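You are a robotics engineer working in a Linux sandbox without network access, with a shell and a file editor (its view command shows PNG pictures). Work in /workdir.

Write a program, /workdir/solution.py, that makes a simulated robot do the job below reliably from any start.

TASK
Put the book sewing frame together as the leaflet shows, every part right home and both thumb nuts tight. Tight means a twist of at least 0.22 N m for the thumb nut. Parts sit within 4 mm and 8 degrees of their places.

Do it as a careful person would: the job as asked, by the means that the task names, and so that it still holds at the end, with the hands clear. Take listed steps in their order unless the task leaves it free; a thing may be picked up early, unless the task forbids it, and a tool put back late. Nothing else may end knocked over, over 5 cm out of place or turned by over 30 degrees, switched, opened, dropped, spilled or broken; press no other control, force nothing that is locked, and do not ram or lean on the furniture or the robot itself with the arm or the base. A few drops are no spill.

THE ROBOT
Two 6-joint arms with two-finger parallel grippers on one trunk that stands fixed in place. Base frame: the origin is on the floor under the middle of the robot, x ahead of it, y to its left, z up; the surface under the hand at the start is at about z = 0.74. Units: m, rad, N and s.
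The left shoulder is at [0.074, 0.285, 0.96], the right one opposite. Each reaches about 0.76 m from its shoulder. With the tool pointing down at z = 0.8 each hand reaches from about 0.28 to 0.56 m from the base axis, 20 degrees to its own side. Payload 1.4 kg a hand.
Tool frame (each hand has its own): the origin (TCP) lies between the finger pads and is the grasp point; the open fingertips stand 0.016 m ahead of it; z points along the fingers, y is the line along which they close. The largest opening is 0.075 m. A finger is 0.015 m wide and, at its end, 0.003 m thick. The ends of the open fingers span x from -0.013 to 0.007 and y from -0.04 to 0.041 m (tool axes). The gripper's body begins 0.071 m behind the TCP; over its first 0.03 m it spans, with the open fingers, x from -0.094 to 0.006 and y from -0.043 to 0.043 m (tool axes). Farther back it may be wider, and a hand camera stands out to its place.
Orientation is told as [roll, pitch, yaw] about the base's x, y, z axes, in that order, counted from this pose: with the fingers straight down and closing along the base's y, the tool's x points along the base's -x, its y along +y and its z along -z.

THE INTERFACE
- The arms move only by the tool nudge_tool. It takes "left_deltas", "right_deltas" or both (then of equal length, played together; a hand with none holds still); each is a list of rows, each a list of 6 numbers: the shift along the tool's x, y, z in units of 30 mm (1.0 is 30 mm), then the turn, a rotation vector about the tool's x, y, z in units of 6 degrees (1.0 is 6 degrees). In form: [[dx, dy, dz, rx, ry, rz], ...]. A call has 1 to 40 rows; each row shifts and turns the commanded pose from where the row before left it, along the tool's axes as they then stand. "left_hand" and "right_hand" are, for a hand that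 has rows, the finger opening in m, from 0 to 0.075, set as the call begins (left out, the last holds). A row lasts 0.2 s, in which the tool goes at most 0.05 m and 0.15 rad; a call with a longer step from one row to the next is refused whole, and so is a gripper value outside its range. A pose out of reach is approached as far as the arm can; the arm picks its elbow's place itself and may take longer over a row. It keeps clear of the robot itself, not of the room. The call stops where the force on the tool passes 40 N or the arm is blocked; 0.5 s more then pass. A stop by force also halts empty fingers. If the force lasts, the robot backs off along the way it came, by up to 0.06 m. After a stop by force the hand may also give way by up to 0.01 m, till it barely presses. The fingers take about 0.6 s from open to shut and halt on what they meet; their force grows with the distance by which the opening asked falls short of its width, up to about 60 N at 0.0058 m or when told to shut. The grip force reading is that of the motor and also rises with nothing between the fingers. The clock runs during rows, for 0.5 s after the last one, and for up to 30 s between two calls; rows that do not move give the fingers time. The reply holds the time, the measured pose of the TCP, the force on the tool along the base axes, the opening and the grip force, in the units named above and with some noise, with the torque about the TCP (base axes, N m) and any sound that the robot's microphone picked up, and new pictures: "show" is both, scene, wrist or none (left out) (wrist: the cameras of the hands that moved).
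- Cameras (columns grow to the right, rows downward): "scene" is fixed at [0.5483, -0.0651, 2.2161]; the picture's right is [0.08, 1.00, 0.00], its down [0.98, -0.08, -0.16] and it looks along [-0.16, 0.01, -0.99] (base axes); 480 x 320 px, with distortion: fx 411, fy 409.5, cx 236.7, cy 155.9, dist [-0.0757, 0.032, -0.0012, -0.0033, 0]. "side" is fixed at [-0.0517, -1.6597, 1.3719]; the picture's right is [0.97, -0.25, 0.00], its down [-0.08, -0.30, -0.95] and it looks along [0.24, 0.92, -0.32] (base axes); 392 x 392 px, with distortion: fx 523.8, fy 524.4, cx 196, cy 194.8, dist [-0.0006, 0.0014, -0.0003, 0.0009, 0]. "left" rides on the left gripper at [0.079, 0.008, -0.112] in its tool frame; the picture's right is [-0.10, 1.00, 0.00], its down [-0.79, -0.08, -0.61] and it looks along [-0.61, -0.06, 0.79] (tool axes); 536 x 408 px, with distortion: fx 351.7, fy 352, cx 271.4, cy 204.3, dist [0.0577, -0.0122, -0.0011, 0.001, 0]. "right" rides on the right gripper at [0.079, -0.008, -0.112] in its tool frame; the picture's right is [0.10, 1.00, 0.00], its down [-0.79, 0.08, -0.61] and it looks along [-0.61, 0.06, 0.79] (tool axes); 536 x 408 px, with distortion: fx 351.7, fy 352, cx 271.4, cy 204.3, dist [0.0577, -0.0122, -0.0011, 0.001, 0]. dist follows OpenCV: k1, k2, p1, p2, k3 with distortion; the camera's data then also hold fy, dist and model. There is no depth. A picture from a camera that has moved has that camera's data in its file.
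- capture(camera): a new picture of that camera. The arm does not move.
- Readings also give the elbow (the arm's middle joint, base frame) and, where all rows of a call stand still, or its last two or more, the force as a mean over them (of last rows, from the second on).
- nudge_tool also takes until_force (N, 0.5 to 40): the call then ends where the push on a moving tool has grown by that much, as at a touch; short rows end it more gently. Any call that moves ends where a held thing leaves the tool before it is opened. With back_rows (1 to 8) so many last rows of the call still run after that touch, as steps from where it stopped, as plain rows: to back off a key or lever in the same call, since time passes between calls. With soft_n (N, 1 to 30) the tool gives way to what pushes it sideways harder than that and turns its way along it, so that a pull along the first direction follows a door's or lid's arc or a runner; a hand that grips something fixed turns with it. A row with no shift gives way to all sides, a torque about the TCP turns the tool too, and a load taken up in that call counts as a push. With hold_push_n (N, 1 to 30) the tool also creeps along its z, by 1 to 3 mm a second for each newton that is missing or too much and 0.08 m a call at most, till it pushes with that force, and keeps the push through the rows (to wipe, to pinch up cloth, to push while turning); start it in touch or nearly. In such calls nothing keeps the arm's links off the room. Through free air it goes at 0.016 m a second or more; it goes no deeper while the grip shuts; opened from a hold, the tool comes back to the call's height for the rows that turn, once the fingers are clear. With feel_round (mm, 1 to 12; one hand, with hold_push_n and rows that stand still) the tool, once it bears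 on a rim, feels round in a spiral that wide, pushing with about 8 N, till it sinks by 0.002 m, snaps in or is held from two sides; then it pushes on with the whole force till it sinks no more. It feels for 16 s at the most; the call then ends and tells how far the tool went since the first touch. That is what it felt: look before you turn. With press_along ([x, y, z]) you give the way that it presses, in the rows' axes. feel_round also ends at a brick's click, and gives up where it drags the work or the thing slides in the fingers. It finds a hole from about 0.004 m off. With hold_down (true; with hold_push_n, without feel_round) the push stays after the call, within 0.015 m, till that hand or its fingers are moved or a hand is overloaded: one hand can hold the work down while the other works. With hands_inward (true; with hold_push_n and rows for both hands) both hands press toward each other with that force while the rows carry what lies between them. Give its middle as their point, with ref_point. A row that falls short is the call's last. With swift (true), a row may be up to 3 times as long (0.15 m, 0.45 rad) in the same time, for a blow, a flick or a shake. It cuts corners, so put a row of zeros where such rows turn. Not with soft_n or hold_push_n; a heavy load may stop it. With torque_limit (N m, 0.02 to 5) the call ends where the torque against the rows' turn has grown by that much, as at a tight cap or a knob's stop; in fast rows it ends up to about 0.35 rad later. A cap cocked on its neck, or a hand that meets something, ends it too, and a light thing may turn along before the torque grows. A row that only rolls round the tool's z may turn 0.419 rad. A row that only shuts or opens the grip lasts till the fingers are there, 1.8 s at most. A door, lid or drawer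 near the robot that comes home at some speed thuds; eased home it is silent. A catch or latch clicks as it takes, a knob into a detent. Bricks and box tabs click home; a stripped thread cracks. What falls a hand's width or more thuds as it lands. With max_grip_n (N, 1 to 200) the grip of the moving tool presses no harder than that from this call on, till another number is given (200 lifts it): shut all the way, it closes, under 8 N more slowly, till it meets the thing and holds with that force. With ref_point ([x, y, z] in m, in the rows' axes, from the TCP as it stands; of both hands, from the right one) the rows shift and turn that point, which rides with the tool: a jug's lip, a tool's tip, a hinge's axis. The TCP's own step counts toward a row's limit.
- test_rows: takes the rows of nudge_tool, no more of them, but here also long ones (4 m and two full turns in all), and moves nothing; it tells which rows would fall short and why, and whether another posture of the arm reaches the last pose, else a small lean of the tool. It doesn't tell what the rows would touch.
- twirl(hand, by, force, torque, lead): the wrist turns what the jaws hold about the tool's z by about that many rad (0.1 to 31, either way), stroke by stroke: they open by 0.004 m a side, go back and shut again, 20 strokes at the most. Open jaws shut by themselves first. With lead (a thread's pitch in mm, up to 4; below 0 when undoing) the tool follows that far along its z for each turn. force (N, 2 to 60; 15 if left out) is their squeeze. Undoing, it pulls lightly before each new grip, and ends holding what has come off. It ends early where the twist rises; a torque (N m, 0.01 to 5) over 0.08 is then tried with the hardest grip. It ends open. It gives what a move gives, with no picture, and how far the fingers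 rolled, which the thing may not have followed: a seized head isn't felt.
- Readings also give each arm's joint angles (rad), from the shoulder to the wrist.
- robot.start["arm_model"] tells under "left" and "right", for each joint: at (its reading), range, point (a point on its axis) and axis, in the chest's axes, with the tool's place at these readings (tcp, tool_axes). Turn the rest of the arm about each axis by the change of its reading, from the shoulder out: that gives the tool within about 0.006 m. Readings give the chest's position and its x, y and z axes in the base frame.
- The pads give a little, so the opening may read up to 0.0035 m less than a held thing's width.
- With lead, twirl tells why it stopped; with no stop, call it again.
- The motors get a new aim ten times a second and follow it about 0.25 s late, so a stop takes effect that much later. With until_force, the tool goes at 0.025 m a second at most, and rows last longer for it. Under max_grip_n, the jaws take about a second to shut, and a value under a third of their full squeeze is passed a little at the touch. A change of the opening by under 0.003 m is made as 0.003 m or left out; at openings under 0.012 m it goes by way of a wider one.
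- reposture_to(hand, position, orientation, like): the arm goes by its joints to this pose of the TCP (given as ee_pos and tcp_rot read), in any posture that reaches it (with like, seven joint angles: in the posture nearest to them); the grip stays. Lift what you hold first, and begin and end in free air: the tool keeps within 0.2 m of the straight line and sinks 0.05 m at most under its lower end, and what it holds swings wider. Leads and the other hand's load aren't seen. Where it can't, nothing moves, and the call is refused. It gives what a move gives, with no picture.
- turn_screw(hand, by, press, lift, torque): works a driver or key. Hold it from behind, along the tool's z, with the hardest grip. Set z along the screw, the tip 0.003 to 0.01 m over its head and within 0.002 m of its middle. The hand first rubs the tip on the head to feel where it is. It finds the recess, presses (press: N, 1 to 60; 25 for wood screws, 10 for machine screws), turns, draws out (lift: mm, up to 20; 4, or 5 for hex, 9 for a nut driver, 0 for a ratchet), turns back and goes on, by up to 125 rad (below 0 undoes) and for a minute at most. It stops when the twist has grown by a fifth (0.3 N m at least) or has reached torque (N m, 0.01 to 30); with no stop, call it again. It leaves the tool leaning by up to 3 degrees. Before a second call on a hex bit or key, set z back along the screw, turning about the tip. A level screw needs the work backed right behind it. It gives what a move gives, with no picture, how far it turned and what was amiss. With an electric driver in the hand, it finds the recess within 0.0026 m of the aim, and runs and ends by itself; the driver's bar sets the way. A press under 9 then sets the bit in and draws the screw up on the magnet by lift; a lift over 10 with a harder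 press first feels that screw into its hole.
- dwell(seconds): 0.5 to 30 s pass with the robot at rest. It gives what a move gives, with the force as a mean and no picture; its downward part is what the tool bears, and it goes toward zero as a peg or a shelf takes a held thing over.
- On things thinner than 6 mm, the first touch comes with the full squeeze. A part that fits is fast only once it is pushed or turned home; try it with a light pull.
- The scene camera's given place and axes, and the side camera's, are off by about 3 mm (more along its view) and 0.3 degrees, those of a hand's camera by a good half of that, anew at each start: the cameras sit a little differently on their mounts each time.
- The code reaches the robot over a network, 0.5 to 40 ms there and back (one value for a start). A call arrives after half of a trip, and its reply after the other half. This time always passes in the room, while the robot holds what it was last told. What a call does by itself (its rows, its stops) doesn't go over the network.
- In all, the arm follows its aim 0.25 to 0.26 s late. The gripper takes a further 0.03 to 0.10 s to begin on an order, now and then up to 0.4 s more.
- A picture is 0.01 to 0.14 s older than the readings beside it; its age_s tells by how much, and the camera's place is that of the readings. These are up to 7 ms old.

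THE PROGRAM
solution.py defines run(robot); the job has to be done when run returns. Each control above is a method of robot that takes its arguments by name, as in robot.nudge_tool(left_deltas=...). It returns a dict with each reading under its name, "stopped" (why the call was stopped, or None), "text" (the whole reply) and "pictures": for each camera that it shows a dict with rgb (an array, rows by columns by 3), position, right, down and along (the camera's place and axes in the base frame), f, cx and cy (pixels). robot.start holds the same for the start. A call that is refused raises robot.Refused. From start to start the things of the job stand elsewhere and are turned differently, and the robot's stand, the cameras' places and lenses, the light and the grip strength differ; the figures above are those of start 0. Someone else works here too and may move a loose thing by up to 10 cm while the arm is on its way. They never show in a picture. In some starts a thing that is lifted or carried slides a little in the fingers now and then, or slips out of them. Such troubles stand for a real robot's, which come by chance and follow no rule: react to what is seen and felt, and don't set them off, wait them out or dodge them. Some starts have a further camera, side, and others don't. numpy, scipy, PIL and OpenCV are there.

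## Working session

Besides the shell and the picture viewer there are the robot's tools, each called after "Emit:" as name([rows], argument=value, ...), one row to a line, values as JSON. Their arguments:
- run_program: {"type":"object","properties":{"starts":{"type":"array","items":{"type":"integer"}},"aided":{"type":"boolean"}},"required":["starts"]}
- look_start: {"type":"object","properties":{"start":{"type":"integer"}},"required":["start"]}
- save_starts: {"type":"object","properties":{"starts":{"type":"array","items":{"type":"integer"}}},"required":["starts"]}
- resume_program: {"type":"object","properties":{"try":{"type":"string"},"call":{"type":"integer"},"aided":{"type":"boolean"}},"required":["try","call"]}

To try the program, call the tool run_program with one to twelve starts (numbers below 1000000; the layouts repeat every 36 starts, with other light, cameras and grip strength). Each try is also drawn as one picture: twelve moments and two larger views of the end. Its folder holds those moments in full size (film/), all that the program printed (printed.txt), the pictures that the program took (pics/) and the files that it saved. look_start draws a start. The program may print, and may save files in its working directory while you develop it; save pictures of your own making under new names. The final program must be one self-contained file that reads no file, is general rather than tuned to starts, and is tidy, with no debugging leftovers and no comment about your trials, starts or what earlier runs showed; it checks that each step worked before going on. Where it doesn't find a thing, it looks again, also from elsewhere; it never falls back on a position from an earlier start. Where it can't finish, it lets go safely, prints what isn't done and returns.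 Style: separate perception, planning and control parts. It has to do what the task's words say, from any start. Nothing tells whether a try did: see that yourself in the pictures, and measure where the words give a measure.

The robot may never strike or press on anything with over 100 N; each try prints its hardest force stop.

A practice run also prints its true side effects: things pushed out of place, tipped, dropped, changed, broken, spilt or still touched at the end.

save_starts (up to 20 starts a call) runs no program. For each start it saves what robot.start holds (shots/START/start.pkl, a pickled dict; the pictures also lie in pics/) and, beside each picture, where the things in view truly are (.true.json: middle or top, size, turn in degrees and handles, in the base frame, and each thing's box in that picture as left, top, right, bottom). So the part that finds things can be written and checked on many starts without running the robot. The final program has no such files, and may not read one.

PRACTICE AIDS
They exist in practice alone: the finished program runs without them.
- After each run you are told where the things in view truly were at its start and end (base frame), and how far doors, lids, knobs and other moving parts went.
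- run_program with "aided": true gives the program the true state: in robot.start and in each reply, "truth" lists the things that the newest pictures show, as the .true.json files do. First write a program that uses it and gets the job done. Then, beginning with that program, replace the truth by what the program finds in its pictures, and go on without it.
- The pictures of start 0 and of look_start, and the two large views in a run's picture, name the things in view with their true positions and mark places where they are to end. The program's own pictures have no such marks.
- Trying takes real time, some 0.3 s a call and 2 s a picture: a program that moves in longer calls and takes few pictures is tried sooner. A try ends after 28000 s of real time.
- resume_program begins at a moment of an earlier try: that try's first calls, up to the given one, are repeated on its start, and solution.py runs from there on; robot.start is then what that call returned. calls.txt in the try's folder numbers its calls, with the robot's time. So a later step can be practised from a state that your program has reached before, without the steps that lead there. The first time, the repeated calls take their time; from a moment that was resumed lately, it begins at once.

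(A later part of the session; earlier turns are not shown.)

```bash
cd /workdir; ls; ls runs | tail -15; wc -l runs/042_start166/log.txt; head -80 runs/042_start166/log.txt | cut -c1-200
```

```text
dev
pics
runs
shots
solution.py
src
src_old1
src_old2
start0
v
040_start128
040_start138
041_start114
042_start146
042_start147
042_start162
042_start163
042_start166
042_start167
042_start168
042_start170
042_start171
042_start173
042_start176
042_start177
1229 runs/042_start166/log.txt
= step 1 survey c0 t0 real 0
    p3s bed True 0.74>0.74/217 [-0.1 -1.1 -1.1] [ 0.   0.  -2.3] err [ 9.6 -4.6  0. ] tilt 0/0 yaw -87/-88.0
    p3s stand True 0.95/170 [ 3.8 -8.3 -2.2] [-0.2 -0.2  1.8] 
    p3s stand True 0.95/159 [14.3 10.6 -0.2] [ 0.2 -0.1  4.4] 
    p3s crossbar True 0.92/212 [-1.9  0.1 -0.9] [-0.1  0.   3. ] err [ 9.4 -4.2  0. ] tilt 0/0 yaw 82/-98.0
  overlook [(22, -11), (23, 18), (50, 40), (45, -39), (27, 41), (16, 2), (21, -22)]
  > view c3 p3 [469  16 768]
    p4l bed True 0.93>0.94/233 [ 1.5 -1.3  0.3] [-0.1  0.   0.1] err [5.3 0.2 0. ] tilt 0/0 yaw -88/-88.0
    p4l crossbar True 0.94/30 [ 1.2  2.  -0.4] [-0.1 -0.  -0.8] err [ 3.9 -1.7  0. ] tilt 0/0 yaw 82/-98.0
    p4l stand True 0.89/127 [-0.5  2.3 -0.6] [-0.1 -0.1 -0.3] 
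    p4l collar True 0.06>0.98/18 [ 0.4 -0.1  0.3] [-0. -0. -0.] err [ 3.7 -1.5  0. ] tilt 0/0 yaw -90/-90.0
    p4l upright True 0.07>0.78/117 [0.3 0.  0.2] [ 0. -0. -0.] err [ 3.9 -1.8  0. ] tilt 0/0 yaw -90/-90.0
    p4l anchor True 0.07>0.83/39 [-0.  -0.3  0. ] [-0.7 -0.   0.5] err [ 3.9 -1.7 -0. ] tilt 1/0 yaw -90/-90.0
    p4l anchor True 0.12>0.73/40 [ 0.1 -0.3  0. ] [-0.4  0.  -0. ] err [ 3.9 -1.3  0. ] tilt 0/0 yaw -90/-90.0
  > view c6 p4 [464  21 768]
    p5l bed True 0.99/147 [ 3.8 -4.1 -0.5] [-0.1 -0.3 -0.2] err [ 4.3 -0.9  0. ] tilt 0/0 yaw -88/-88.0
    p5l stand True 0.91/18 [-1.3  1.8  0.1] [-0.   0.  -0.2] 
  > view c9 p5 [424 310 769]
    p6l bed True 0.88/99 [-0.2 -2.4  0.1] [-0.1  0.3 -0. ] err [ 3.3 -0.4  0. ] tilt 0/0 yaw -88/-88.0
    p6l crossbar True 0.88>0.88/53 [ 0.  -0.3 -0.3] [-0.1  0.1  0. ] err [ 2.3 -1.1  0. ] tilt 0/0 yaw 82/-98.0
    p6l stand True 0.95/150 [-0.4 -0.9  0.8] [-0.   0.1  0.2] 
    p6l collar True 0.00>0.93/68 [-0.7 -0.   0.1] [-0.  0. -0.] err [ 1.9 -0.1  0. ] tilt 0/0 yaw -80/-81.0
    p6l upright True 0.07>0.80/175 [-0.6  0.1  0.1] [-0.  -0.1  0. ] err [2.2 0.3 0. ] tilt 0/0 yaw -80/-81.0
    p6l anchor True 0.79>0.79/58 [ 0.1 -0.1  0. ] [ 0.3 -0.1 -0. ] err [ 2.2 -0.7 -0. ] tilt 0/0 yaw -80/-81.0
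    p6l anchor True 0.00>0.82/58 [-0.4 -0.2  0. ] [0.  0.1 0.1] err [ 2.2  0.1 -0. ] tilt 0/0 yaw -80/-81.0
  > view c12 p6 [462  21 768]
    p7r bed True 0.98/216 [-2.2  5.1 -0.4] [ 2.2 -0.9  0.8] err [2.2 0.3 0. ] tilt 0/0 yaw -88/-88.0
    p7r crossbar True 0.98/226 [ 0.6 -0.1 -0.3] [-0.  0. -0.] err [ 1.4 -0.2  0. ] tilt 0/0 yaw 82/-98.0
    p7r stand True 0.92/122 [ 0.4  0.2 -0.1] [-0.  -0.1 -0. ] 
  > view c17 p7 [461  21 768]
    p8r bed True 0.95/243 [ 0.4 -0.6  1.5] [ 0.4 -0.  -0.1] err [2.2 0.1 0. ] tilt 0/0 yaw -88/-88.0
    p8r stand True 1.00/68 [-0.1 -0.1  0.1] [-0.  0. -0.] 
  > view c20 p8 [ 374 -266  769]
    p9r bed True 1.00/34 [ 0.3 -1.6 -0.8] [-0.1 -0.1  0.2] err [2.3 0.2 0. ] tilt 0/0 yaw -87/-88.0
    p9r stand True 0.96/144 [-1.1  0.9  0. ] [ 0.2 -0.   0.2] 
    p9r upright True 0.77/172 [-0.1  0.3  0.2] [-0.4  0.   0. ] err [ 2.4 -0.2  0. ] tilt 0/0 yaw -90/-90.0
    p9r anchor True 0.70>0.70/42 [-0.1 -0.1  0. ] [ 0.2  0.  -0.2] err [ 2.2 -0.1 -0. ] tilt 0/0 yaw -90/-90.0
    p9r anchor False 0.46>0.57/42 [ 0.  -0.3  0.1] [-1.5  0.  -2.5] err [2.1 0.3 0. ] tilt 0/0 yaw -90/-90.0
    p9r collar True 0.88/68 [ 0.2  0.4 -0.2] [0. 0. 0.] err [ 2.4 -0.2  0. ] tilt 0/0 yaw -90/-90.0
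  overlook [(22, -10), (22, 19), (26, 42), (81, 35), (20, 28), (21, -21)]
  > view c25 p10 [ 218 -104  750]
    p11r bed True 0.73>0.73/33 [-1.8 -2.1  1.5] [0.2 0.  0. ] err [ 1.7 -0.2  0. ] tilt 0/0 yaw -88/-88.0
    p11r crossbar True 1.00/129 [0.3 0.4 0.5] [ 0.1 -0.  -0. ] err [ 1.  -0.6  0. ] tilt 0/0 yaw 82/-98.0
    p11r stand True 0.93/91 [-0.   0.6 -0.2] [0.  0.  0.1] 
    p11r anchor True 0.80/42 [0.2 0.2 0.2] [ 0.   0.1 -0.1] err [ 1.3 -0.3  0. ] tilt 0/0 yaw -90/-90.0
    p11r nut True 0.76>0.96/78 [ 1.  -2.6 -4.2] [-7.7 -1.6  4.6] err [ 0.9 -0.4  0. ] tilt 0/0 yaw 26/71.0
    p11r hanger True 0.30>0.81/61 [ 0.  -0.  -0.4] [ 0.1  0.3 -4. ] err [ 1.  -0.1  0.5] tilt 82/79 yaw -14/-16.0
    p11r hanger False 0.27>0.30/94 [0.  2.4 0.4] [ 0.1  0.  -1.9] 
  > view c28 p11 [219 186 750]
    p12r crossbar True 0.96/60 [1.2 1.5 0.3] [ 0.1 -0.2 -0. ] err [ 0.9 -0.7  0. ] tilt 0/0 yaw 82/-98.0
    p12r stand True 0.95/89 [ 0.2  0.2 -0. ] [-0.  0. -0.] 
    p12r collar True 0.98/24 [ 0.1  0.3 -0.1] [-0. -0. -0.] err [ 0.7  0.2 -0. ] tilt 0/0 yaw -80/-81.0
    p12r nut True 0.96/78 [ 6.6 -4.3  0.2] [-0.   0.   7.2] err [ 1.1 -0.1  0. ] tilt 0/0 yaw -15/-15.0
    p12r hanger False 0.58>0.52/84 [-0.2 -0.9 -2.3] [-1.9  0.9  0.2] 
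  > view c31 p12 [260 418 750]
    p13l stand True 0.98/16 [-0.9 -3.3 -1.7] [-0.2  0.3 -0.3] 
    p13l hanger True 0.97/97 [-7.1 -0.3  0.7] [0.  8.4 2.7] err [ 0.   0.6 -0. ] tilt 79/79 yaw 156/156.0
  > view c35 p13 [813 346 750]
  > view c38 p14 [205 279 750]
    p15l crossbar True 0.98/153 [ 0.1  1.4 -0.5] [0.4 0.1 0.3] err [-0.  -0.5  0. ] tilt 0/0 yaw 82/-98.0
    p15l stand True 0.95/54 [ 0.2  0.  -0.2] [ 0. -0.  0.] 
    p15l anchor True 0.86/21 [-0.  -0.3  0. ] [-1.  -0.1  0.1] err [-0.4 -0.2 -0. ] tilt 1/0 yaw -80/-81.0
    p15l nut True 0.85/78 [ 0. -0. -0.] [ 0.   0.  -0.1] err [-0.1 -0.2  0. ] tilt 0/0 yaw -15/-15.0
    p15l hanger True 0.39>0.83/88 [ 0.2 -2.8 -1.2] [-1.5  0.3  9.7] err [-0.4 -0.8 -0.4] tilt 79/79 yaw 3/3.0
    p15l hanger False 0.29>0.29/86 [-0.1  0.  -0.1] [ 0.   1.4 -0.4] 
  > view c41 p15 [310  84 750]
    p16l bed True 0.98/77 [ 4.  -1.2  1.4] [ 0.  -0.5 -0.3] err [ 0.7 -0.   0. ] tilt 0/0 yaw -87/-88.0
    p16l crossbar True 0.78>0.78/177 [-0.1  0.  -0.1] [ 0.  0. -0.] err [-0.1 -0.6  0. ] tilt 0/0 yaw 82/-98.0
    p16l stand True 0.96/18 [ 0.1  0.5 -0.1] [ 0. -0.  0.] 
    p16l nut True 0.92/78 [-0.1  0.   0.2] [ 0.   0.  -0.2] err [ 0.1 -0.6  0. ] tilt 0/0 yaw 26/71.0
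    p16l nut True 0.89/66 [ 0.2  0.2 -0. ] [-0.  -0.   0.1] err [-0.  -0.2  0. ] tilt 0/0 yaw -15/-15.0
    p16l hanger False 0.14>0.24/72 [ -0.1 -10.7   4.6] [-12.6  -0.2  16.3] 
  > view c44 p16 [436 122 776]
    p17l bed True 0.99/214 [-1.9 -0.2 -1.9] [-0.2  0.2  0. ] err [0.8 0.1 0. ] tilt 0/0 yaw -87/-88.0
    p17l crossbar True 0.86>0.86/154 [-0. -0. -0.] [-0.  0. -0.] err [-0.  -0.5  0. ] tilt 0/0 yaw 82/-98.0
  > view c47 p17 [647 116 750]
    p18l bed True 1.00/20 [-0.1 -1.3 -0.6] [-0.2 -0.   0.1] err [0.6 0.2 0. ] tilt 0/0 yaw -87/-88.0
  > view c50 p18 [330 322 750]
    p19l bed True 0.75>0.81/29 [-1.3 -0.2 -0.3] [-0.1 -0.  -0.4] err [0.4 0.3 0. ] tilt 0/0 yaw -87/-88.0
    p19l crossbar True 0.75>0.76/106 [-0.2 -0.  -0.2] [-0.  0.  0.] err [-0.4 -0.4  0. ] tilt 0/0 yaw 82/-98.0
```

```bash
cd /workdir; cat src/p_job.py
```

```text
# ======================================================================================================
# The job
# ======================================================================================================

EASY_TRANSFER = {"anchor": 3, "upright": 3, "collar": 2.5, "crossbar": 2.5, "nut": 2, "hanger": 2.6}


class Job:
    def __init__(self, robot):
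        world = World()
        arms = {side: Arm(robot, world, side) for side in SIDES}
        self.bench = Bench(world, arms, Eyes(robot, world, arms))
        self.hands = Hands(self.bench)
        self.chance = np.random.default_rng(0)
        self.parts, self.filled, self.tight = {}, [], []
        self.site, self.handle, self.searched = None, None, {}

    def build(self):
        self.persist(self.survey)
        self.persist(self.lay_out)
        for seat in sorted(SEATS, key=lambda seat: seat != self.handle):
            self.persist(self.fit, seat)
            if seat == self.handle:
                self.persist(self.draw_bed_near)
            if seat.kind == "nut":
                self.persist(self.tighten, seat)

    def persist(self, action, *arguments, tries=10):
        """Repeats an action, putting right what went wrong in between, till it works."""
        trouble = None
        for arm in self.hands.arms:
            arm.shunned = []
        for _ in range(tries):
            try:
                if trouble:
                    self.recover(trouble)
                return action(*arguments)
            except Setback as setback:
                trouble = setback
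        raise trouble

    def recover(self, trouble):
        for arm in self.hands.arms:
            if arm.bound_for is not None and np.isfinite(arm.bound_for).all():
                arm.shunned.append(arm.bound_for)
            arm.bound_for = None
            if arm.held:
                arm.grip(0)
            if arm.held and not arm.spans(arm.hold):
                self.bench.lose(arm.held)
                self.hands.back_off(arm, arm.hold, steps=3)
                self.bench.look(arm)
            elif arm.held and isinstance(trouble, Awkward):
                self.lay_down(arm)
        if isinstance(trouble, Missing):
            self.check_on(trouble.thing)
        self.find_missing()

    # --- Finding ---

    def survey(self):
        """Finds the bed and the stands, and lets each arm learn from them how far off its readings are."""
        bench = self.bench
        self.overlook()
        if not all(map(bench.knows, bench.things["bed"] + bench.things["stand"])):
            bench.demand = FAIR_MATCH
            raise Setback("the bed or a stand is not to be seen")
        for arm in self.hands.arms:
            stand = min(bench.things["stand"], key=lambda stand: norm(middle_of(stand) - arm.kinematics.base))
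            for thing, distances in ((bench.bed, [0.37, 0.28]), (stand, [0.33])):
                earlier = []
                for _ in range(6):
                    top = middle_of(thing) + 0.015 * Z
                    if distances and self.hands.view(top, distances[0], earlier, [arm]).get(thing):
                        distances = distances[thing not in bench.unread:]
                if distances:
                    raise Setback(f"the {thing.name} cannot be made out")
        self.find_missing()

    def overlook(self):
        for arm in self.hands.arms:
            self.hands.park(arm)
        return self.bench.overlook()

    def check_on(self, thing):
        """Gives up for lost a thing that did not show: a loose part at once, the rest after a look from elsewhere."""
        loose = thing.parent is None and thing.name not in FURNITURE
        seen = {} if loose else self.hands.view(middle_of(thing) + 0.01 * Z, 0.2 + 0.7 * thing.shape.radius, [])
        if not seen.get(thing):
            carried = thing.parent in self.bench.things["stand"] + [self.bench.bed] and not seen.get(thing.parent)
            self.bench.lose(thing.parent if carried else thing)

    def find_missing(self):
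        for part, _, placed in self.bench.haunts():
            if not self.bench.knows(part) and norm((placed - part.pose())[:2, 3]) < 0.05:
                self.hands.view(apply(placed, part.shape.middle), 0.2 + part.shape.radius, [], slants=ASLANT)
        for place in self.places_to_search() if self.bench.missing() else ():
            if not self.bench.missing():
                break
            distance = min(0.24 + KINDS[kind].shape.radius for kind in self.bench.missing())
            earlier = self.searched.setdefault(tuple(np.round(place[:2] / 0.06)), [])
            self.hands.view(np.array([*place[:2], self.bench.floor(place) + 0.01]), distance, earlier)
        self.bench.demand = FAIR_MATCH if self.bench.missing() else CLEAR_MATCH
        if self.bench.missing():
            raise Setback(f"a {self.bench.missing()[0]} cannot be found")
        self.searched = {}

    def places_to_search(self):
        """Where lost things were last, then where the scene camera shows something, then all over the table."""
        bench = self.bench
        last = [middle_of(thing) for thing in itertools.chain(*bench.things.values())
                if not bench.knows(thing) and thing.local[2, 3] > 0 and thing.name not in FURNITURE]

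        def nearest_first(places):
            return sorted(places, key=lambda place: min((norm(place - other) for other in last), default=0))

        yield from last * 2
        if not bench.missing():
            return
        for place in nearest_first(self.overlook()):
            if all(norm(middle_of(thing) - place) > 0.03 for thing in bench.world.things):
                yield place
        tops = [apply(thing.pose(), x * thing.shape.radius * X)
                for thing in bench.world.things if thing.name in FURNITURE for x in (-0.5, 0.5)]
        grid = [(x, y, bench.level) for y in (0.1, 0.3, 0.52, -0.1, -0.3, -0.52) for x in (0.3, 0.47, 0.64)]
        places = grid + tops if last else grid
        yield from nearest_first(place + self.chance.uniform(-0.035, 0.035, 3) * [1, 1, 0] for place in places)

    # --- Laying out ---

    def lay_out(self):
        """Chooses a part for each seat, a site for the bed, and the anchor by which to draw it there. Moves loose
        parts out of the bed's way, and to where they can be taken once the frame stands."""
        bench, bed = self.bench, self.bench.bed.pose()
        for step in STEPS:
            seats = sorted(step, key=lambda seat: (bed @ seat_on_bed(seat))[1, 3])
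            self.parts.update(zip(seats, sorted(bench.things[step[0].kind], key=lambda part: middle_of(part)[1])))
        self.site = site = plan_bed(bench, self.parts)
        way = slide(bed, site, 7) if norm((bed - site)[:3, 3]) > 0.02 else []
        taken = [(bench.bed.shape, placed) for placed in way]
        bar, small = STEPS[3][0], sorted(STEPS[4] + STEPS[5], key=lambda seat: middle_of(self.parts[seat])[1])
        bar_move = self.plan_move(bar, site, taken, [self.parts[seat] for seat in small])
        room_for_bar = [(KINDS["crossbar"].shape, bar_move.goal)] if bar_move else []
        for seat in small:
            self.persist(self.move_aside, seat, site, taken + room_for_bar, tries=6)
        if bar_move:
            self.persist(self.move_aside, bar, site, taken, bar_move.goal, tries=6)
        self.handle = min(STEPS[0], key=lambda seat: self.plan_fit(seat).cost + abs(seat.x) / 40)

    def plan_move(self, seat, bed, taken, movable=(), first_choice=None):
        """A transfer that brings a seat's part to a better place, or None if it lies well enough."""
        bench, part = self.bench, self.parts[seat]
        so_far = SEATS[:SEATS.index(seat) + 1]
        used = [self.parts[other] for other in so_far if other in self.filled or other.kind != seat.kind]
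        future = bodies_of(bench, [part, bench.bed, *used, *movable]) + frame_bodies(bed, seat)
        future += [(BED_BULK, bed)] if len(taken) > 1 else []

        def onward(placed):
            return Pickings(bench, part.name, placed, future).transfer(goals_of(bed, seat), seat.depth * MM).cost

        def trouble(placed):
            distances = [gaps([(part.shape, placed)], thing.shape, thing.pose()[None])[0] for thing in movable]
            return onward(placed) + 0.4 * sum(distance < 0.015 for distance in distances)

        in_the_way = taken and gaps(taken, part.shape, part.pose()[None])[0] < 0.008
        staying = np.inf if in_the_way else min(onward(part.pose()), 100)
        if staying < EASY_TRANSFER[part.name]:
            return None
        move = plan_shift(bench, part, bodies_of(bench, [part, *movable]), taken, trouble, self.chance, first_choice)
        return move if move.arm and min(onward(move.goal), 99) < staying - 0.4 else None

    def move_aside(self, seat, bed, taken, first_choice=None):
        for _ in range(2):
            move = self.plan_move(seat, bed, taken, first_choice=first_choice)
            if move is None:
                return
            self.hands.pick(self.parts[seat], move)
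            self.hands.put_down(move.arm, move.goal)

    def lay_down(self, arm):
        """Lays what a hand holds on a free spot of the table."""
        part = arm.held
        spots = free_spots(self.bench, part.name, bodies_of(self.bench, (part,)), self.chance)[:200]
        goals = (spots[:, None] @ ways_to_lay(part)).reshape(-1, 4, 4)
        planner = self.hands.planner(arm, arm.hold.opening)
        cost, _, goal = plan_placing(planner, inverse(part.local)[None], np.zeros(1), goals, 0.02)
        if np.isinf(cost):
            raise Setback(f"there is no place to lay the {part.name} down")
        self.hands.put_down(arm, goal)

    def draw_bed_near(self):
        bench, bed, anchor, target = self.bench, self.bench.bed, self.parts[self.handle], self.site
        for _ in range(4):
            if norm((bed.pose() - target)[:3, 3]) < 0.02:
                return
            others = bodies_of(bench, (bed, anchor))
            pickings = Pickings(bench, "anchor", anchor.pose(), others + [(bed.shape, bed.pose())])
            for stage in slide(bed.pose(), target, 4)[:0:-1]:
                move = pickings.transfer((stage @ anchor.local)[None], bodies=others + [(bed.shape, stage)])
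                if move.arm:
                    self.hands.drag(anchor, move, stage)
                    break
            else:
                return

    # --- Putting together ---

    def base_of(self, seat):
        """The thing that takes a seat's part, and the seat's pose in its frame."""
        if seat.base == "bed":
            return self.bench.bed, seat_on_bed(seat)
        under = next(other for other in SEATS if other.kind == seat.base and other.x in (seat.x, 0))
        base = self.parts[under]
        ways = seat_on_bed(under) @ KINDS[seat.base].symmetries
        return base, inverse(nearest(ways, inverse(self.bench.bed.pose()) @ base.pose())) @ seat_on_bed(seat)

    def plan_fit(self, seat):
        bench, part = self.bench, self.parts[seat]
        goals = goals_of(bench.bed.pose(), seat)
        return Pickings(bench, seat.kind, part.pose(), bodies_of(bench, (part,))).transfer(goals, seat.depth * MM)

    def take(self, seat, base):
        """Gets a seat's part into a hand: lifted from where it lies, or grasped where it has stuck in its seat."""
        part = self.parts[seat]
        if part.parent is not base and self.plan_fit(seat).cost > EASY_TRANSFER[seat.kind] + 1:
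            self.move_aside(seat, self.bench.bed.pose(), [])
        transfer = self.plan_fit(seat)
        if transfer.arm is None:
            if part.parent is None:
                self.bench.lose(part)
            raise Setback(f"the {seat.kind} cannot be taken where it lies")
        (self.hands.grasp if part.parent is base else self.hands.pick)(part, transfer)
        return transfer.arm

    def fit(self, seat):
        part, (base, seat_pose) = self.parts[seat], self.base_of(seat)
        arm = next((arm for arm in self.hands.arms if arm.held is part), None) or self.take(seat, base)
        self.hands.insert(arm, base, seat_pose, seat.depth * MM)
        self.filled.append(seat)
        for upright in self.bench.things["upright"] if seat.kind == "crossbar" else ():
            self.bench.world.hand_over(upright, part)

    def tighten(self, seat):
        nut, (upright, _) = self.parts[seat], self.base_of(seat)
        cost, *stroke = plan_strokes(self.bench, apply(upright.pose(), NUT_TIGHT * Z), bodies_of(self.bench, (nut,)))
        if np.isinf(cost):
            raise Setback("a thumb nut cannot be turned where it is")
        self.hands.screw(nut, upright, *stroke)
        self.tight.append(seat)

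    def withdraw(self):
        """Lays down whatever a hand still holds, and takes both hands clear of the work."""
        for arm in self.hands.arms:
            for action in [self.lay_down] * 2 + [self.hands.park] * 3:
                with contextlib.suppress(Setback):
                    if arm.held or action == self.hands.park:
                        action(arm)

    def undone(self):
        loose = [f"a {seat.kind} is not fitted" for seat in SEATS if seat not in self.filled]
        return loose + ["a thumb nut is not tight"] * (len(POSTS) - len(self.tight))


def run(robot):
    job = Job(robot)
    try:
        job.build()
    except Setback as setback:
        print(f"Not finished, because {setback}:", "; ".join(dict.fromkeys(job.undone())))
    finally:
        job.withdraw()
```

```bash
cd /workdir; grep -v "^    p" runs/042_start166/log.txt | cut -c1-220 | sed -n 18,90p; cat runs/042_start166/printed.txt | head
```

```text
  > view c50 p18 [330 322 750]
  > view c53 p19 [495 267 750]
  > view c56 p20 [617 325 750]
  > view c59 p21 [286 515 750]
  > view c62 p22 [444 532 750]
  > view c65 p23 [648 512 750]
  > view c68 p24 [334 -87 750]
  > view c71 p25 [ 483 -108  776]
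  > view c74 p26 [656 -98 750]
  > view c78 p27 [ 299 -273  750]
= step 2 lay_out c81 t210 real 289
= step 2 move_aside hanger@81 c81 t210 real 291
  > pick c81 p28 hanger[ 334 -422  747] right w0.02 risk 0 askew 0 cost 1.0 endtilt 0.21
    shut 0.0182 57.0
  > put_down c91 p31 right [ 266 -547  742]
= step 2 move_aside hanger@27 c100 t238 real 312
  > pick c100 p33 hanger[ 205 -215  748] right w0.02 risk 0 askew 0 cost 2.6 endtilt -0.27
    shut 0.0185 56.7
  > put_down c114 p36 right [ 353 -391  742]
  !! SETBACK c114 p36 there is no free way for the right arm ['move_aside', 'put_down', 'go', 'travel']
    shut 0.0185 57.3
  > pick c115 p36 hanger[ 180 -218  767] left w0.014 risk 3.0 askew 58 cost 8.7 endtilt -0.55
  !! SETBACK c122 p37 the hanger is not where it was ['move_aside', 'pick', 'grasp', 'reach_for']
    shut 0.0184 56.8
  > view c123 p37 [  83 -576 1055]
  > view c123 p37 [  83 -576  750]
  > view c123 p37 [  83 -576  750]
  overlook [(81, 35), (15, -26)]
  > view c126 p38 [ 150 -255  750]
  > view c131 p39 [810 347 750]
  > view c134 p40 [ 333 -554  750]
  > view c134 p40 [ 303 -283  750]
  > view c137 p41 [ 351 -317  778]
  > view c140 p42 [ 479 -517  750]
  > view c140 p42 [ 386 -205  778]
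  > view c143 p43 [ 496 -272  750]
  > view c146 p44 [ 280 -100  750]
  > view c149 p45 [ 673 -497  750]
  > view c149 p45 [453 -84 776]
  > view c152 p46 [487 -74 776]
  > view c155 p47 [ 670 -308  750]
  > view c155 p47 [ 609 -124  750]
  > view c158 p48 [312  91 750]
  > view c161 p49 [480  95 776]
  > view c164 p50 [437 133 776]
  > view c167 p51 [608 119 750]
  > view c170 p52 [415 236 778]
  > view c173 p53 [332 267 750]
  > view c176 p54 [499 273 750]
  > view c179 p55 [655 272 750]
  > view c182 p56 [426 405 750]
  > view c185 p57 [332 515 750]
  > view c188 p58 [477 500 750]
  > view c191 p59 [609 517 750]
  !! SETBACK c194 p60 a hanger cannot be found ['recover', 'find_missing']
    shut 0.0184 57.2
  > view c195 p60 [  83 -576  750]
  > view c195 p60 [  83 -576  750]
  overlook [(81, 35), (49, -70), (59, 10), (59, -1)]
  > view c197 p61 [ 495 -697  750]
  > view c197 p61 [586 -11 750]
  > view c201 p62 [589 102 750]
  > view c204 p63 [809 346 750]
  > view c207 p64 [ 313 -494  750]
  > view c210 p65 [ 281 -267  750]
  > view c213 p66 [ 483 -554  750]
  > view c213 p66 [ 400 -313  778]
  > view c216 p67 [ 501 -332  750]
  > view c219 p68 [ 392 -184  778]
  > view c222 p69 [ 323 -114  750]
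  > view c225 p70 [ 654 -533  750]
  > view c225 p70 [ 450 -120  776]
  > view c228 p71 [ 624 -315  750]
```

```bash
cd /workdir; cat src/m_hands.py
```

```text
class Hunt:
    """Where a hole may truly be, as a shift along x and y and a turn against where it is believed to be."""

    CATCH = 0.8 * MM

    def __init__(self, span, sight):
        draws = np.random.default_rng(0).standard_t(4, (500, 4)).clip(-5, 5)
        shifts = draws[:, :2] * 0.55 * MM + draws[:, 2:3] * sight[:2]
        turns = draws[:, 3] * (0.004 + 0.25 * MM / max(span, 0.007))
        self.marks, self.odds = np.column_stack([shifts, turns]), np.ones(len(draws))
        self.scale = np.array([1, 1, span + min(span, 0.008)])

    def _catches(self, tried):
        return np.exp(-(norm((tried[..., None, :] - self.marks) * self.scale) / self.CATCH) ** 3)

    def best(self):
        chances = self._catches(self.marks) * self.odds
        return np.average(self.marks, 0, chances[chances.sum(1).argmax()])

    def rule_out(self, tried):
        self.odds = self.odds ** 0.9 * (1 - 0.85 * self._catches(tried))


class Hands:
    """What the arms can do. One of them works while the other is parked or looks on."""

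    HOVER = 0.004

    def __init__(self, bench):
        self.bench, self.world, self.arms = bench, bench.world, list(bench.arms.values())

    # --- Moving and looking ---

    def planner(self, arm, opening=None, alone=False):
        load = arm.held and (arm.held.shape, arm.held.local)
        bodies = bodies_of(self.bench, (arm.held,)) + ([] if alone else other_arm_bodies(self.bench, arm))
        return Planner(arm, self.bench.level, bodies, opening or arm.opening, None if opening else load, reserve=0.005)

    def travel(self, arm, q):
        path = self.planner(arm).route(q) if np.isfinite(q).all() else None
        if path is None:
            raise Setback(f"there is no free way for the {arm.side} arm")
        arm.follow(path, still=2)

    def park(self, arm):
        parked = PARKED * [SIDES[arm.side], 1, 1, 1, 1, 1]
        arm.bound_for = None
        if way_length(arm.q, parked) > 0.05:
            self.travel(arm, parked)

    def go(self, arm, tool, opening=None):
        """Takes a hand to a pose; its fingers go to an opening at whichever end leaves them the narrower on the way."""
        for other in self.arms:
            if other is not arm:
                self.park(other)
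        if opening and opening < arm.opening - 0.003 and self.planner(arm, opening).clearance(arm.q[None])[0] > 0.004:
            arm.grip(opening, still=1)
        arm.bound_for = self.planner(arm).joints(tool)
        self.travel(arm, arm.bound_for)
        if opening and abs(opening - arm.opening) > 0.003:
            arm.grip(opening, still=2)
        arm.synchronise()

    def view(self, point, distance, earlier, arms=None, slants=FROM_ABOVE):
        """Looks at a point from a place that is not among the earlier ones, and adds that place to them."""
        arms = arms or [arm for arm in self.arms if not arm.held]
        arm, tool = plan_view(self.bench, point, distance, arms, earlier, slants)
        if arm is None:
            return {}
        self.go(arm, tool, WIDEST)
        earlier.append(self.bench.eyes.cameras[arm.side].pose()[:3, 3])
        return self.bench.look(arm)

    # --- Taking and letting go ---

    @staticmethod
    def centre(arm, tool, between=1.5 * MM):
        """Settles a hand at a pose, within a tolerance along the line between its fingers."""
        tolerance = np.array([1.5 * MM, between, 1.5 * MM] + [2.5 * DEG] * 3)
        arm.settle(tool, np.zeros(3), adjoint(pose(axes=tool[:3, :3].T)) / tolerance[:, None])

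    def reach_for(self, part, transfer):
        """Brings the open fingers round a part."""
        def tool(back):
            return part.pose() @ transfer.grasp @ pose(-back * Z)

        arm, opening, planned = transfer.arm, transfer.grip.opening, tool(0)
        self.go(arm, tool(APPROACH), opening)
        if not self.bench.look(arm).get(part):
            raise Missing(part)
        if norm(twist_between(planned, tool(0)) * [1, 1, 1, 0.05, 0.05, 0.05]) > 0.012:
            raise Setback(f"the {part.name} lies otherwise than it seemed")
        arm.line(tool(0.02))
        if self.bench.look(arm).get(part) is False:
            raise Missing(part)
        arm.line(tool(0.002), 0.006)
        self.centre(arm, tool(0.0005), 0.7 * MM)

    def squeeze(self, arm, grip, force=200):
        arm.grip(0, max_grip_n=force)
        if not arm.spans(grip):
            arm.grip(0)
        if not arm.spans(grip):
            self.back_off(arm, grip)
            raise Setback("the fingers missed their part")

    def back_off(self, arm, grip, steps=1):
        arm.held = None
        arm.grip(None, still=0)
        arm.grip(max(grip.opening, min(arm.opening + 0.008, WIDEST)))
        for _ in range(steps):
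            tools = pose([-0.025 * arm.tool()[:3, 2], 0.02 * Z, -0.012 * arm.tool()[:3, 2]]) @ arm.tool()
            for tool in tools[np.isfinite(self.planner(arm).joints(tools)).all(1)][:1]:
                arm.line(tool)

    def grasp(self, part, transfer):
        """Shuts the fingers on a part; if it lies very low, with their tips sliding over what it lies on."""
        arm, grip = transfer.arm, transfer.grip
        self.reach_for(part, transfer)
        shallow = apply(inverse(transfer.grasp), np.array(grip.holds) * MM)[:, 2].min() > 0.011
        if shallow and middle_of(part)[2] - self.bench.floor(middle_of(part)) < 0.0085:
            arm.dip(arm.tool()[:3, 3], 0.005 + abs(arm.tool()[2, 1]) * grip.opening / 2)
            arm.send([], 3, opening=0)
        try:
            self.squeeze(arm, grip)
        except Setback:
            raise Missing(part)
        self.bench.take_up(part, arm, grip)

    def pick(self, part, transfer):
        self.grasp(part, transfer)
        transfer.arm.line(pose(LIFT * Z) @ transfer.arm.tool(), 0.006, still=2, learn=False)
        self.check_hold(transfer.arm)

    def check_hold(self, arm):
        if not arm.spans(arm.hold):
            raise Setback(f"the {arm.held.name} slipped")
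        return self.bench.look(arm)

    def put_down(self, arm, goal):
        part = arm.held
        self.go(arm, pose(0.02 * Z) @ goal @ inverse(part.local))
        self.check_hold(arm)
        arm.line(pose(0.003 * Z) @ goal @ inverse(part.local), 0.006)
        arm.line(pose(-0.002 * Z) @ goal @ inverse(part.local), 0.003, learn=False)
        self.bench.recent_seats.pop(part, None)
        self.world.put(part, None, pose((part.pose() - goal)[:3, 3] * [1, 1, 0]) @ goal, 0)
        self.world.loosen(part, spread((2, 2, 0), (0, 0, min(5, 0.2 / part.shape.radius))), level_frame(part))
        self.back_off(arm, arm.hold)
        may_have_turned = arm.hold.stretch is None or upset(part.name, goal)
        if may_have_turned:
            self.bench.lose(part)
        if may_have_turned or not self.bench.look(arm).get(part):
            if not self.view(middle_of(part), 0.2 + 0.7 * part.shape.radius, [], [arm]).get(part):
                raise Missing(part)

    # --- Fitting ---

    def insert(self, arm, base, seat_pose, depth):
        """Slides the held part down into or onto its seat, given in the frame of the base, and leaves it there."""
        part, ways = arm.held, seat_pose @ KINDS[arm.held.name].symmetries
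        fitting = Fitting(arm, base, nearest(ways, inverse(base.pose()) @ part.pose()), depth)
        if not fitting.well_in():
            planner = self.planner(arm, arm.hold.opening, alone=True)
            cost, _, goal = plan_placing(planner, inverse(part.local)[None], np.zeros(1), base.pose() @ ways, depth)
            if np.isinf(cost):
                raise Awkward(f"the {part.name} cannot be fitted as it is held")
            fitting = Fitting(arm, base, inverse(base.pose()) @ goal, depth)
            self.bench.recent_seats.setdefault(part, {})[base] = fitting.local
            self.go(arm, fitting.tool(depth + OVERHEAD))
            self.bench.recent_seats[part] = {base: fitting.local}
            if self.check_hold(arm).get(self.bench.bed) is False:
                raise Missing(self.bench.bed)
            arm.line(fitting.tool(depth + self.HOVER + 0.003), 0.006, still=2)
            self.check_hold(arm)
            self.find_way_in(fitting)
        self.slide_home(fitting)
        left = max(fitting.height(), 0) / 2
        placed = inverse(base.pose()) @ pose(left * Z) @ fitting.seat()
        self.world.put(part, base, placed, SEATED_PLAY[part.name] + spread((0, 0, left / MM), 0))
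        self.back_off(arm, arm.hold)
        self.check_seat(fitting)

    def call_onlooker(self, fitting):
        """Brings the other hand's camera to a new place from which it sees the held part and its way in."""
        part, others = fitting.part, [arm for arm in self.arms if arm is not fitting.arm]
        slants = FROM_THE_SIDE if part.name in ("collar", "crossbar", "nut") else ASLANT
        arm, tool = plan_view(self.bench, fitting.foot() + 0.015 * Z, 0.19 + 0.45 * part.shape.radius, others,
                              fitting.viewpoints, slants, PAST_THE_FINGERS)
        if arm is not None:
            arm.grip(WIDEST, still=0)
            self.travel(arm, self.planner(arm).joints(tool))
            fitting.onlooker = arm
            fitting.viewpoints.append(self.bench.eyes.cameras[arm.side].pose()[:3, 3])
            self.world.loosen(part, spread((1, 0, 1), 0), inverse(part.local))
            self.world.loosen(part, spread(0, (0, 0, 4 * (len(fitting.arm.hold.lines) > 1))))
            self.inspect(fitting)

    def inspect(self, fitting):
        """Looks at a held part and its seat, either of which may have given way at a touch."""
        self.world.loosen(fitting.part, IN_HAND_PLAY, inverse(fitting.part.local))
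        self.world.loosen(fitting.part, spread(0, (0, 0, 0.7 * (len(fitting.arm.hold.lines) > 1))))
        self.bench.sway((fitting.base, fitting.base.parent or fitting.base), 0.2)
        if fitting.onlooker:
            self.bench.look(fitting.onlooker)
        self.check_hold(fitting.arm)

    def find_way_in(self, fitting):
        """Hunts for the way in: alone, if the hand's own camera sees enough, and then with the other looking on."""
        for dips in (2, 7, 7)[fitting.part.name in ("upright", "hanger"):]:
            if dips > 2:
                self.call_onlooker(fitting)
            sight = unit(fitting.foot() - self.bench.eyes.cameras[fitting.arm.side].pose()[:3, 3])
            hunt = Hunt(fitting.span, sight * (0.3 if fitting.onlooker else 0.9) * MM)
            if any(self.try_way_in(fitting, hunt) for _ in range(dips)):
                return
        fitting.arm.line(fitting.tool(fitting.depth + OVERHEAD))
        raise Awkward(f"the {fitting.part.name} does not go in")

    def try_way_in(self, fitting, hunt):
        """Lines the part up just above its way in and dips it. Tells whether it went in rather than onto the rim."""
        arm, depth, mark = fitting.arm, fitting.depth, hunt.best()
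        for _ in range(6):
            if arm.settle(*fitting.hover(self.HOVER, mark), tries=1):
                break
        tried = fitting.landing()
        arm.dip(fitting.foot(), fitting.height() - depth + 0.007)
        if fitting.height() < depth - 0.003:
            self.inspect(fitting)
            if fitting.height() < depth - 0.0025:
                return True
        hunt.rule_out(tried)
        arm.dip(fitting.foot(), min(fitting.height() - depth, 0) - self.HOVER - 0.002)
        self.inspect(fitting)
        return False

    def slide_home(self, fitting):
        """Lowers a part that has entered as far as the fingers have room, and presses it there."""
        arm, part = fitting.arm, fitting.part
        planner, heights = self.planner(arm, arm.hold.opening), np.arange(13) * MM
        gaps_left = planner.clearance(np.nan_to_num(arm.linkage.joints(np.array([fitting.tool(h) for h in heights]))))
        end = heights[np.argmax(gaps_left >= min(0.001, gaps_left.max()))]
        self.world.loosen(part, spread((0.5, 0.5, 0), 0))
        beside = twist_between(part.pose(), fitting.seat())[:2]
        self.world.constrain(part, fitting.base, np.eye(6)[:2], beside, 0.6 * MM)
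        push = 0
        while push <= 12:
            before = fitting.height()
            step = max(end, before - 0.016)
            push = max(push, 2 * (step == 0))
            arm.line(fitting.tool(step), 0.005, learn=False, extra=arm.offset_for(fitting.foot(), -push * Z))
            if fitting.height() < end + 0.002:
                self.inspect(fitting)
                if fitting.height() < end + 0.002:
                    return
            push += 3 if fitting.height() > before - 0.002 else 0.1
        if not fitting.well_in():
            arm.line(fitting.tool(fitting.depth + OVERHEAD), learn=False)
            raise Awkward(f"the {part.name} sticks on its way in")

    def check_seat(self, fitting):
        """Makes sure that a part is right home: from where the hand has let it go or, if need be, from the side."""
        part, base, earlier, sightings = fitting.part, fitting.base, [], []
        for doubt in (2, 4, 6):
            self.world.loosen(part, spread((0, 0, doubt), 0))
            if sightings:
                seen = self.view(middle_of(part), 0.2 + 0.5 * part.shape.radius, earlier, slants=ASLANT)
            else:
                seen = self.bench.look(fitting.arm)
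            sightings.append(seen.get(part))
            if seen.get(part) and fitting.height() + self.world.doubt(part, base)[2, 2] ** 0.5 < 0.0032:
                break
        else:
            if False in sightings[1:] and True not in sightings:
                raise Missing(part)
            if True in sightings and fitting.height() > 0.003:
                raise Setback(f"the {part.name} is not right home")
        self.world.constrain(part, base, np.eye(6)[2], twist_between(part.local, fitting.local)[2], 0.1 * MM)

    def drag(self, anchor, transfer, target):
        """Slides the bed to a pose by an anchor that sits in it."""
        arm, grip, bed, step = transfer.arm, transfer.grip, self.bench.bed, 0.012
        self.reach_for(anchor, transfer)
        self.squeeze(arm, grip)
        start, placed = arm.tool(), bed.pose()
        way = (target @ inverse(placed) @ start - start)[:3, 3]
        turn = heading(target @ inverse(placed))

        def along(distance):
            return pose(unit(way) * distance) @ turned_about(start[:3, 3], rot_z(turn * distance / norm(way))) @ start

        def done():
            return (arm.tool() - start)[:3, 3] @ unit(way)

        pull, trim = 3.0, np.zeros(6)
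        try:
            for _ in range(round(norm(way) / step) + 12):
                before = done()
                if before > norm(way) - 0.005 or not arm.spans(grip):
                    break
                trim = np.clip(trim + 0.4 * (arm.joints(along(before)) - arm.q), -0.06, 0.06)
                extra = trim + arm.offset_for(arm.tool()[:3, 3], pull * unit(way) - 2 * Z)
                arm.follow([arm.joints(along(before + share * step)) for share in (0.5, 1)], 0, extra, learn=False)
                pull = np.clip(pull + 1.5 * (1 - (done() - before) / step), 0, 18)
        finally:
            turned = turned_about(start[:3, 3], rot_z(heading(arm.tool() @ inverse(start))))
            moved = pose((arm.tool() - start)[:3, 3] * [1, 1, 0]) @ turned
            self.world.put(bed, None, moved @ placed, spread((5, 5, 0), (0, 0, 4)))
            self.back_off(arm, grip)
        if not self.bench.look(arm).get(bed):
            raise Missing(bed)

    # --- Screwing ---

    def screw(self, nut, upright, arm, grasp, headings):
        """Runs a nut down its stud, stroke by stroke with a grip so light that it slips at the end, and tightens it."""
        def tools(angles, rise=0.004):
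            return pose(apply(upright.pose(), (NUT_TIGHT + rise) * Z), rot_z(angles)) @ grasp

        def height():
            self.bench.sway((upright.parent,), 0.15)
            self.world.loosen(nut, spread((0.1, 0.1, 1), (0, 0, 15)))
            self.bench.look(arm)
            return apply(nut.local, nut.shape.middle)[2] - nut.shape.middle[2] - NUT_TIGHT

        self.go(arm, tools(headings[0]) @ pose(-0.02 * Z), NUT_GRIP.opening)
        height()
        arm.line(tools(headings[0]), 0.006)
        stroke, felt = headings[0] - headings[-1], []
        while len(felt) * stroke < 2 * NUT_TURNS:
            arm.synchronise()
            left = height()
            heavy = not felt or felt[-1] > min(0.16, np.median(felt) + 0.05) or len(felt) * stroke > NUT_TURNS
            if left < 0.0035 and heavy and self.nip_up(arm, nut, tools(headings[0], 0.001)):
                return self.back_off(arm, NUT_GRIP)
            rise = np.clip(left, 0.002, 0.006)
            self.centre(arm, tools(headings[0], rise))
            self.squeeze(arm, NUT_GRIP, 8)
            arm.follow([arm.joints(tool) for tool in tools(headings[1:], rise)], learn=False)
            felt.append(arm.twist())
            arm.grip(NUT_GRIP.opening)
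            arm.follow([arm.joints(tool) for tool in tools(headings[-2::-1], rise + 0.002)], still=0)
        raise Setback("a thumb nut does not come down")

    def nip_up(self, arm, nut, tool):
        """Turns a nut by small steps in a hard grip, if it has come down. Tells whether it is tight."""
        def turn(start, steps):
            arm.follow([arm.joints(turned_about(middle_of(nut), rot_z(-0.02 * steps)) @ start)], still=2, learn=False)
            return arm.twist()

        self.centre(arm, tool)
        idle = np.median([turn(tool, steps) for steps in range(2, 6)][1:])
        self.squeeze(arm, NUT_GRIP)
        start, twists = arm.tool(), [0]
        while len(twists) < 6 or max(twists) > 0.014 * len(twists):
            twists.append(turn(start, len(twists)) - max(idle, 0))
            if np.mean(twists[-2:]) > NUT_TORQUE:
                return True
        if sum(twist > 0.7 * NUT_TORQUE for twist in twists) > 6:
            return True
        arm.grip(NUT_GRIP.opening)
        return False
```

```bash
cd /workdir; grep -n "pick c100" -A16 runs/042_start166/log.txt | cut -c1-200; cat dev/rp.py; ls runs/042_start166 | grep -E "03[4-7]"
```

```text
144:  > pick c100 p33 hanger[ 205 -215  748] right w0.02 risk 0 askew 0 cost 2.6 endtilt -0.27
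145-    p34r stand True 0.94/46 [-0.1 -0.2 -1.1] [-0.1 -0.1  0.1] 
146-    p34r hanger True 0.57>0.60/95 [-1.3 -1.6 -0.7] [ -0.8  -1.3 -11.8] err [ 0.3 -0.1  0.6] tilt 82/79 yaw -16/-16.0
147-    p34r nut True 0.89/37 [-0.3  0.3  0.8] [ 0.1 -0.1 -0.1] err [-0.4 -0.4  0. ] tilt 0/0 yaw 26/71.0
148-    p35r stand True 0.89/15 [-0.1 -0.7 -0.3] [-0.1 -0.   0.1] 
149-    p35r hanger True 0.60>0.62/94 [-1.7 -3.  -1.8] [-0.7 -0.7 -3.2] err [0.2 0.  0.6] tilt 82/79 yaw -17/-16.0
150-    shut 0.0185 56.7
151-    p36r* hanger True 0.21>0.61/102 [-14.8 -18.   10.5] [ 1.9 -0.3  7.2] err [-2.5  7.1 -9.9] tilt 83/80 yaw -17/-15.0
152-  > put_down c114 p36 right [ 353 -391  742]
153-  !! SETBACK c114 p36 there is no free way for the right arm ['move_aside', 'put_down', 'go', 'travel']
154-    shut 0.0185 57.3
155-  > pick c115 p36 hanger[ 180 -218  767] left w0.014 risk 3.0 askew 58 cost 8.7 endtilt -0.55
156-    p37l stand True 0.96/27 [ 2.2 -0.   2.4] [ 0.1 -0.4 -0.1] 
157-    p37l nut True 0.76/56 [-0.5  0.6  1.4] [0.2 0.1 0.1] err [-0.6 -0.4  0. ] tilt 0/0 yaw 26/71.0
158-  !! SETBACK c122 p37 the hanger is not where it was ['move_aside', 'pick', 'grasp', 'reach_for']
159-    shut 0.0184 56.8
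160-  > view c123 p37 [  83 -576 1055]
# offline replay of dumped looks: exec'ed prelude
import sys,glob,io,os,pickle,time
sys.path.insert(0,'/workdir/dev'); os.chdir('/tmp')
exec(''.join(open(f).read() for f in sorted(glob.glob(os.environ.get('SRC','/workdir/src')+'/[a-p]_*.py'))))
np.set_printoptions(precision=1, suppress=True, linewidth=190)
_SHARED = {**{('shape', k): v.shape for k, v in KINDS.items()}, **{('grip', k, i): g for k, v in KINDS.items() for i, g in enumerate(v.grips)}}
class Rob:
    def capture(s,camera): return {'pictures':{camera:s.data}}
class _U(pickle.Unpickler):
    def persistent_load(self, n): return self.rob if n == 'robot' else _SHARED[n] if isinstance(n, tuple) else globals()[n]
def load(f):
    b,data,truth=pickle.load(open(f,'rb')); u=_U(io.BytesIO(b)); u.rob=Rob(); u.rob.data=data
    bench,arm=u.load(); bench.__dict__.setdefault('recent_seats',{}); bench.demand=0.67; return bench,arm,data,truth
def loadjob(f):
    u=_U(open(f,'rb')); u.rob=Rob(); job=u.load()[0]; job.bench.__dict__.setdefault('recent_seats',{}); job.searched={}; return job
def draw(im,eyes,picture,thing,col,k=2):
    T=thing.pose(); S = inverse(picture.camera.pose()) @ T; eye = inverse(S)[:3, 3]; E = thing.shape.edges(eye)
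    m = eyes.unhidden(picture, apply(T, E.points), (thing,)) & ~thing.shape.hides(eye, E.points + 0.001 * E.outward, -0.15 * MM)
    for u, v in picture.project(apply(S, E.points[m])): cv2.circle(im, (int(round(k * u + (k-1)/2)), int(round(k * v + (k-1)/2))), 1, col, -1)
def canvas(data,k=2): return cv2.resize((255 * (np.asarray(data['rgb']) / 255.) ** 0.75).astype(np.uint8), None, fx=k, fy=k, interpolation=cv2.INTER_CUBIC)
d034_right.jpg
d035_right.jpg
d036_right.jpg
d037_left.jpg
l034.pkl
l035.pkl
l036.pkl
l037.pkl
```

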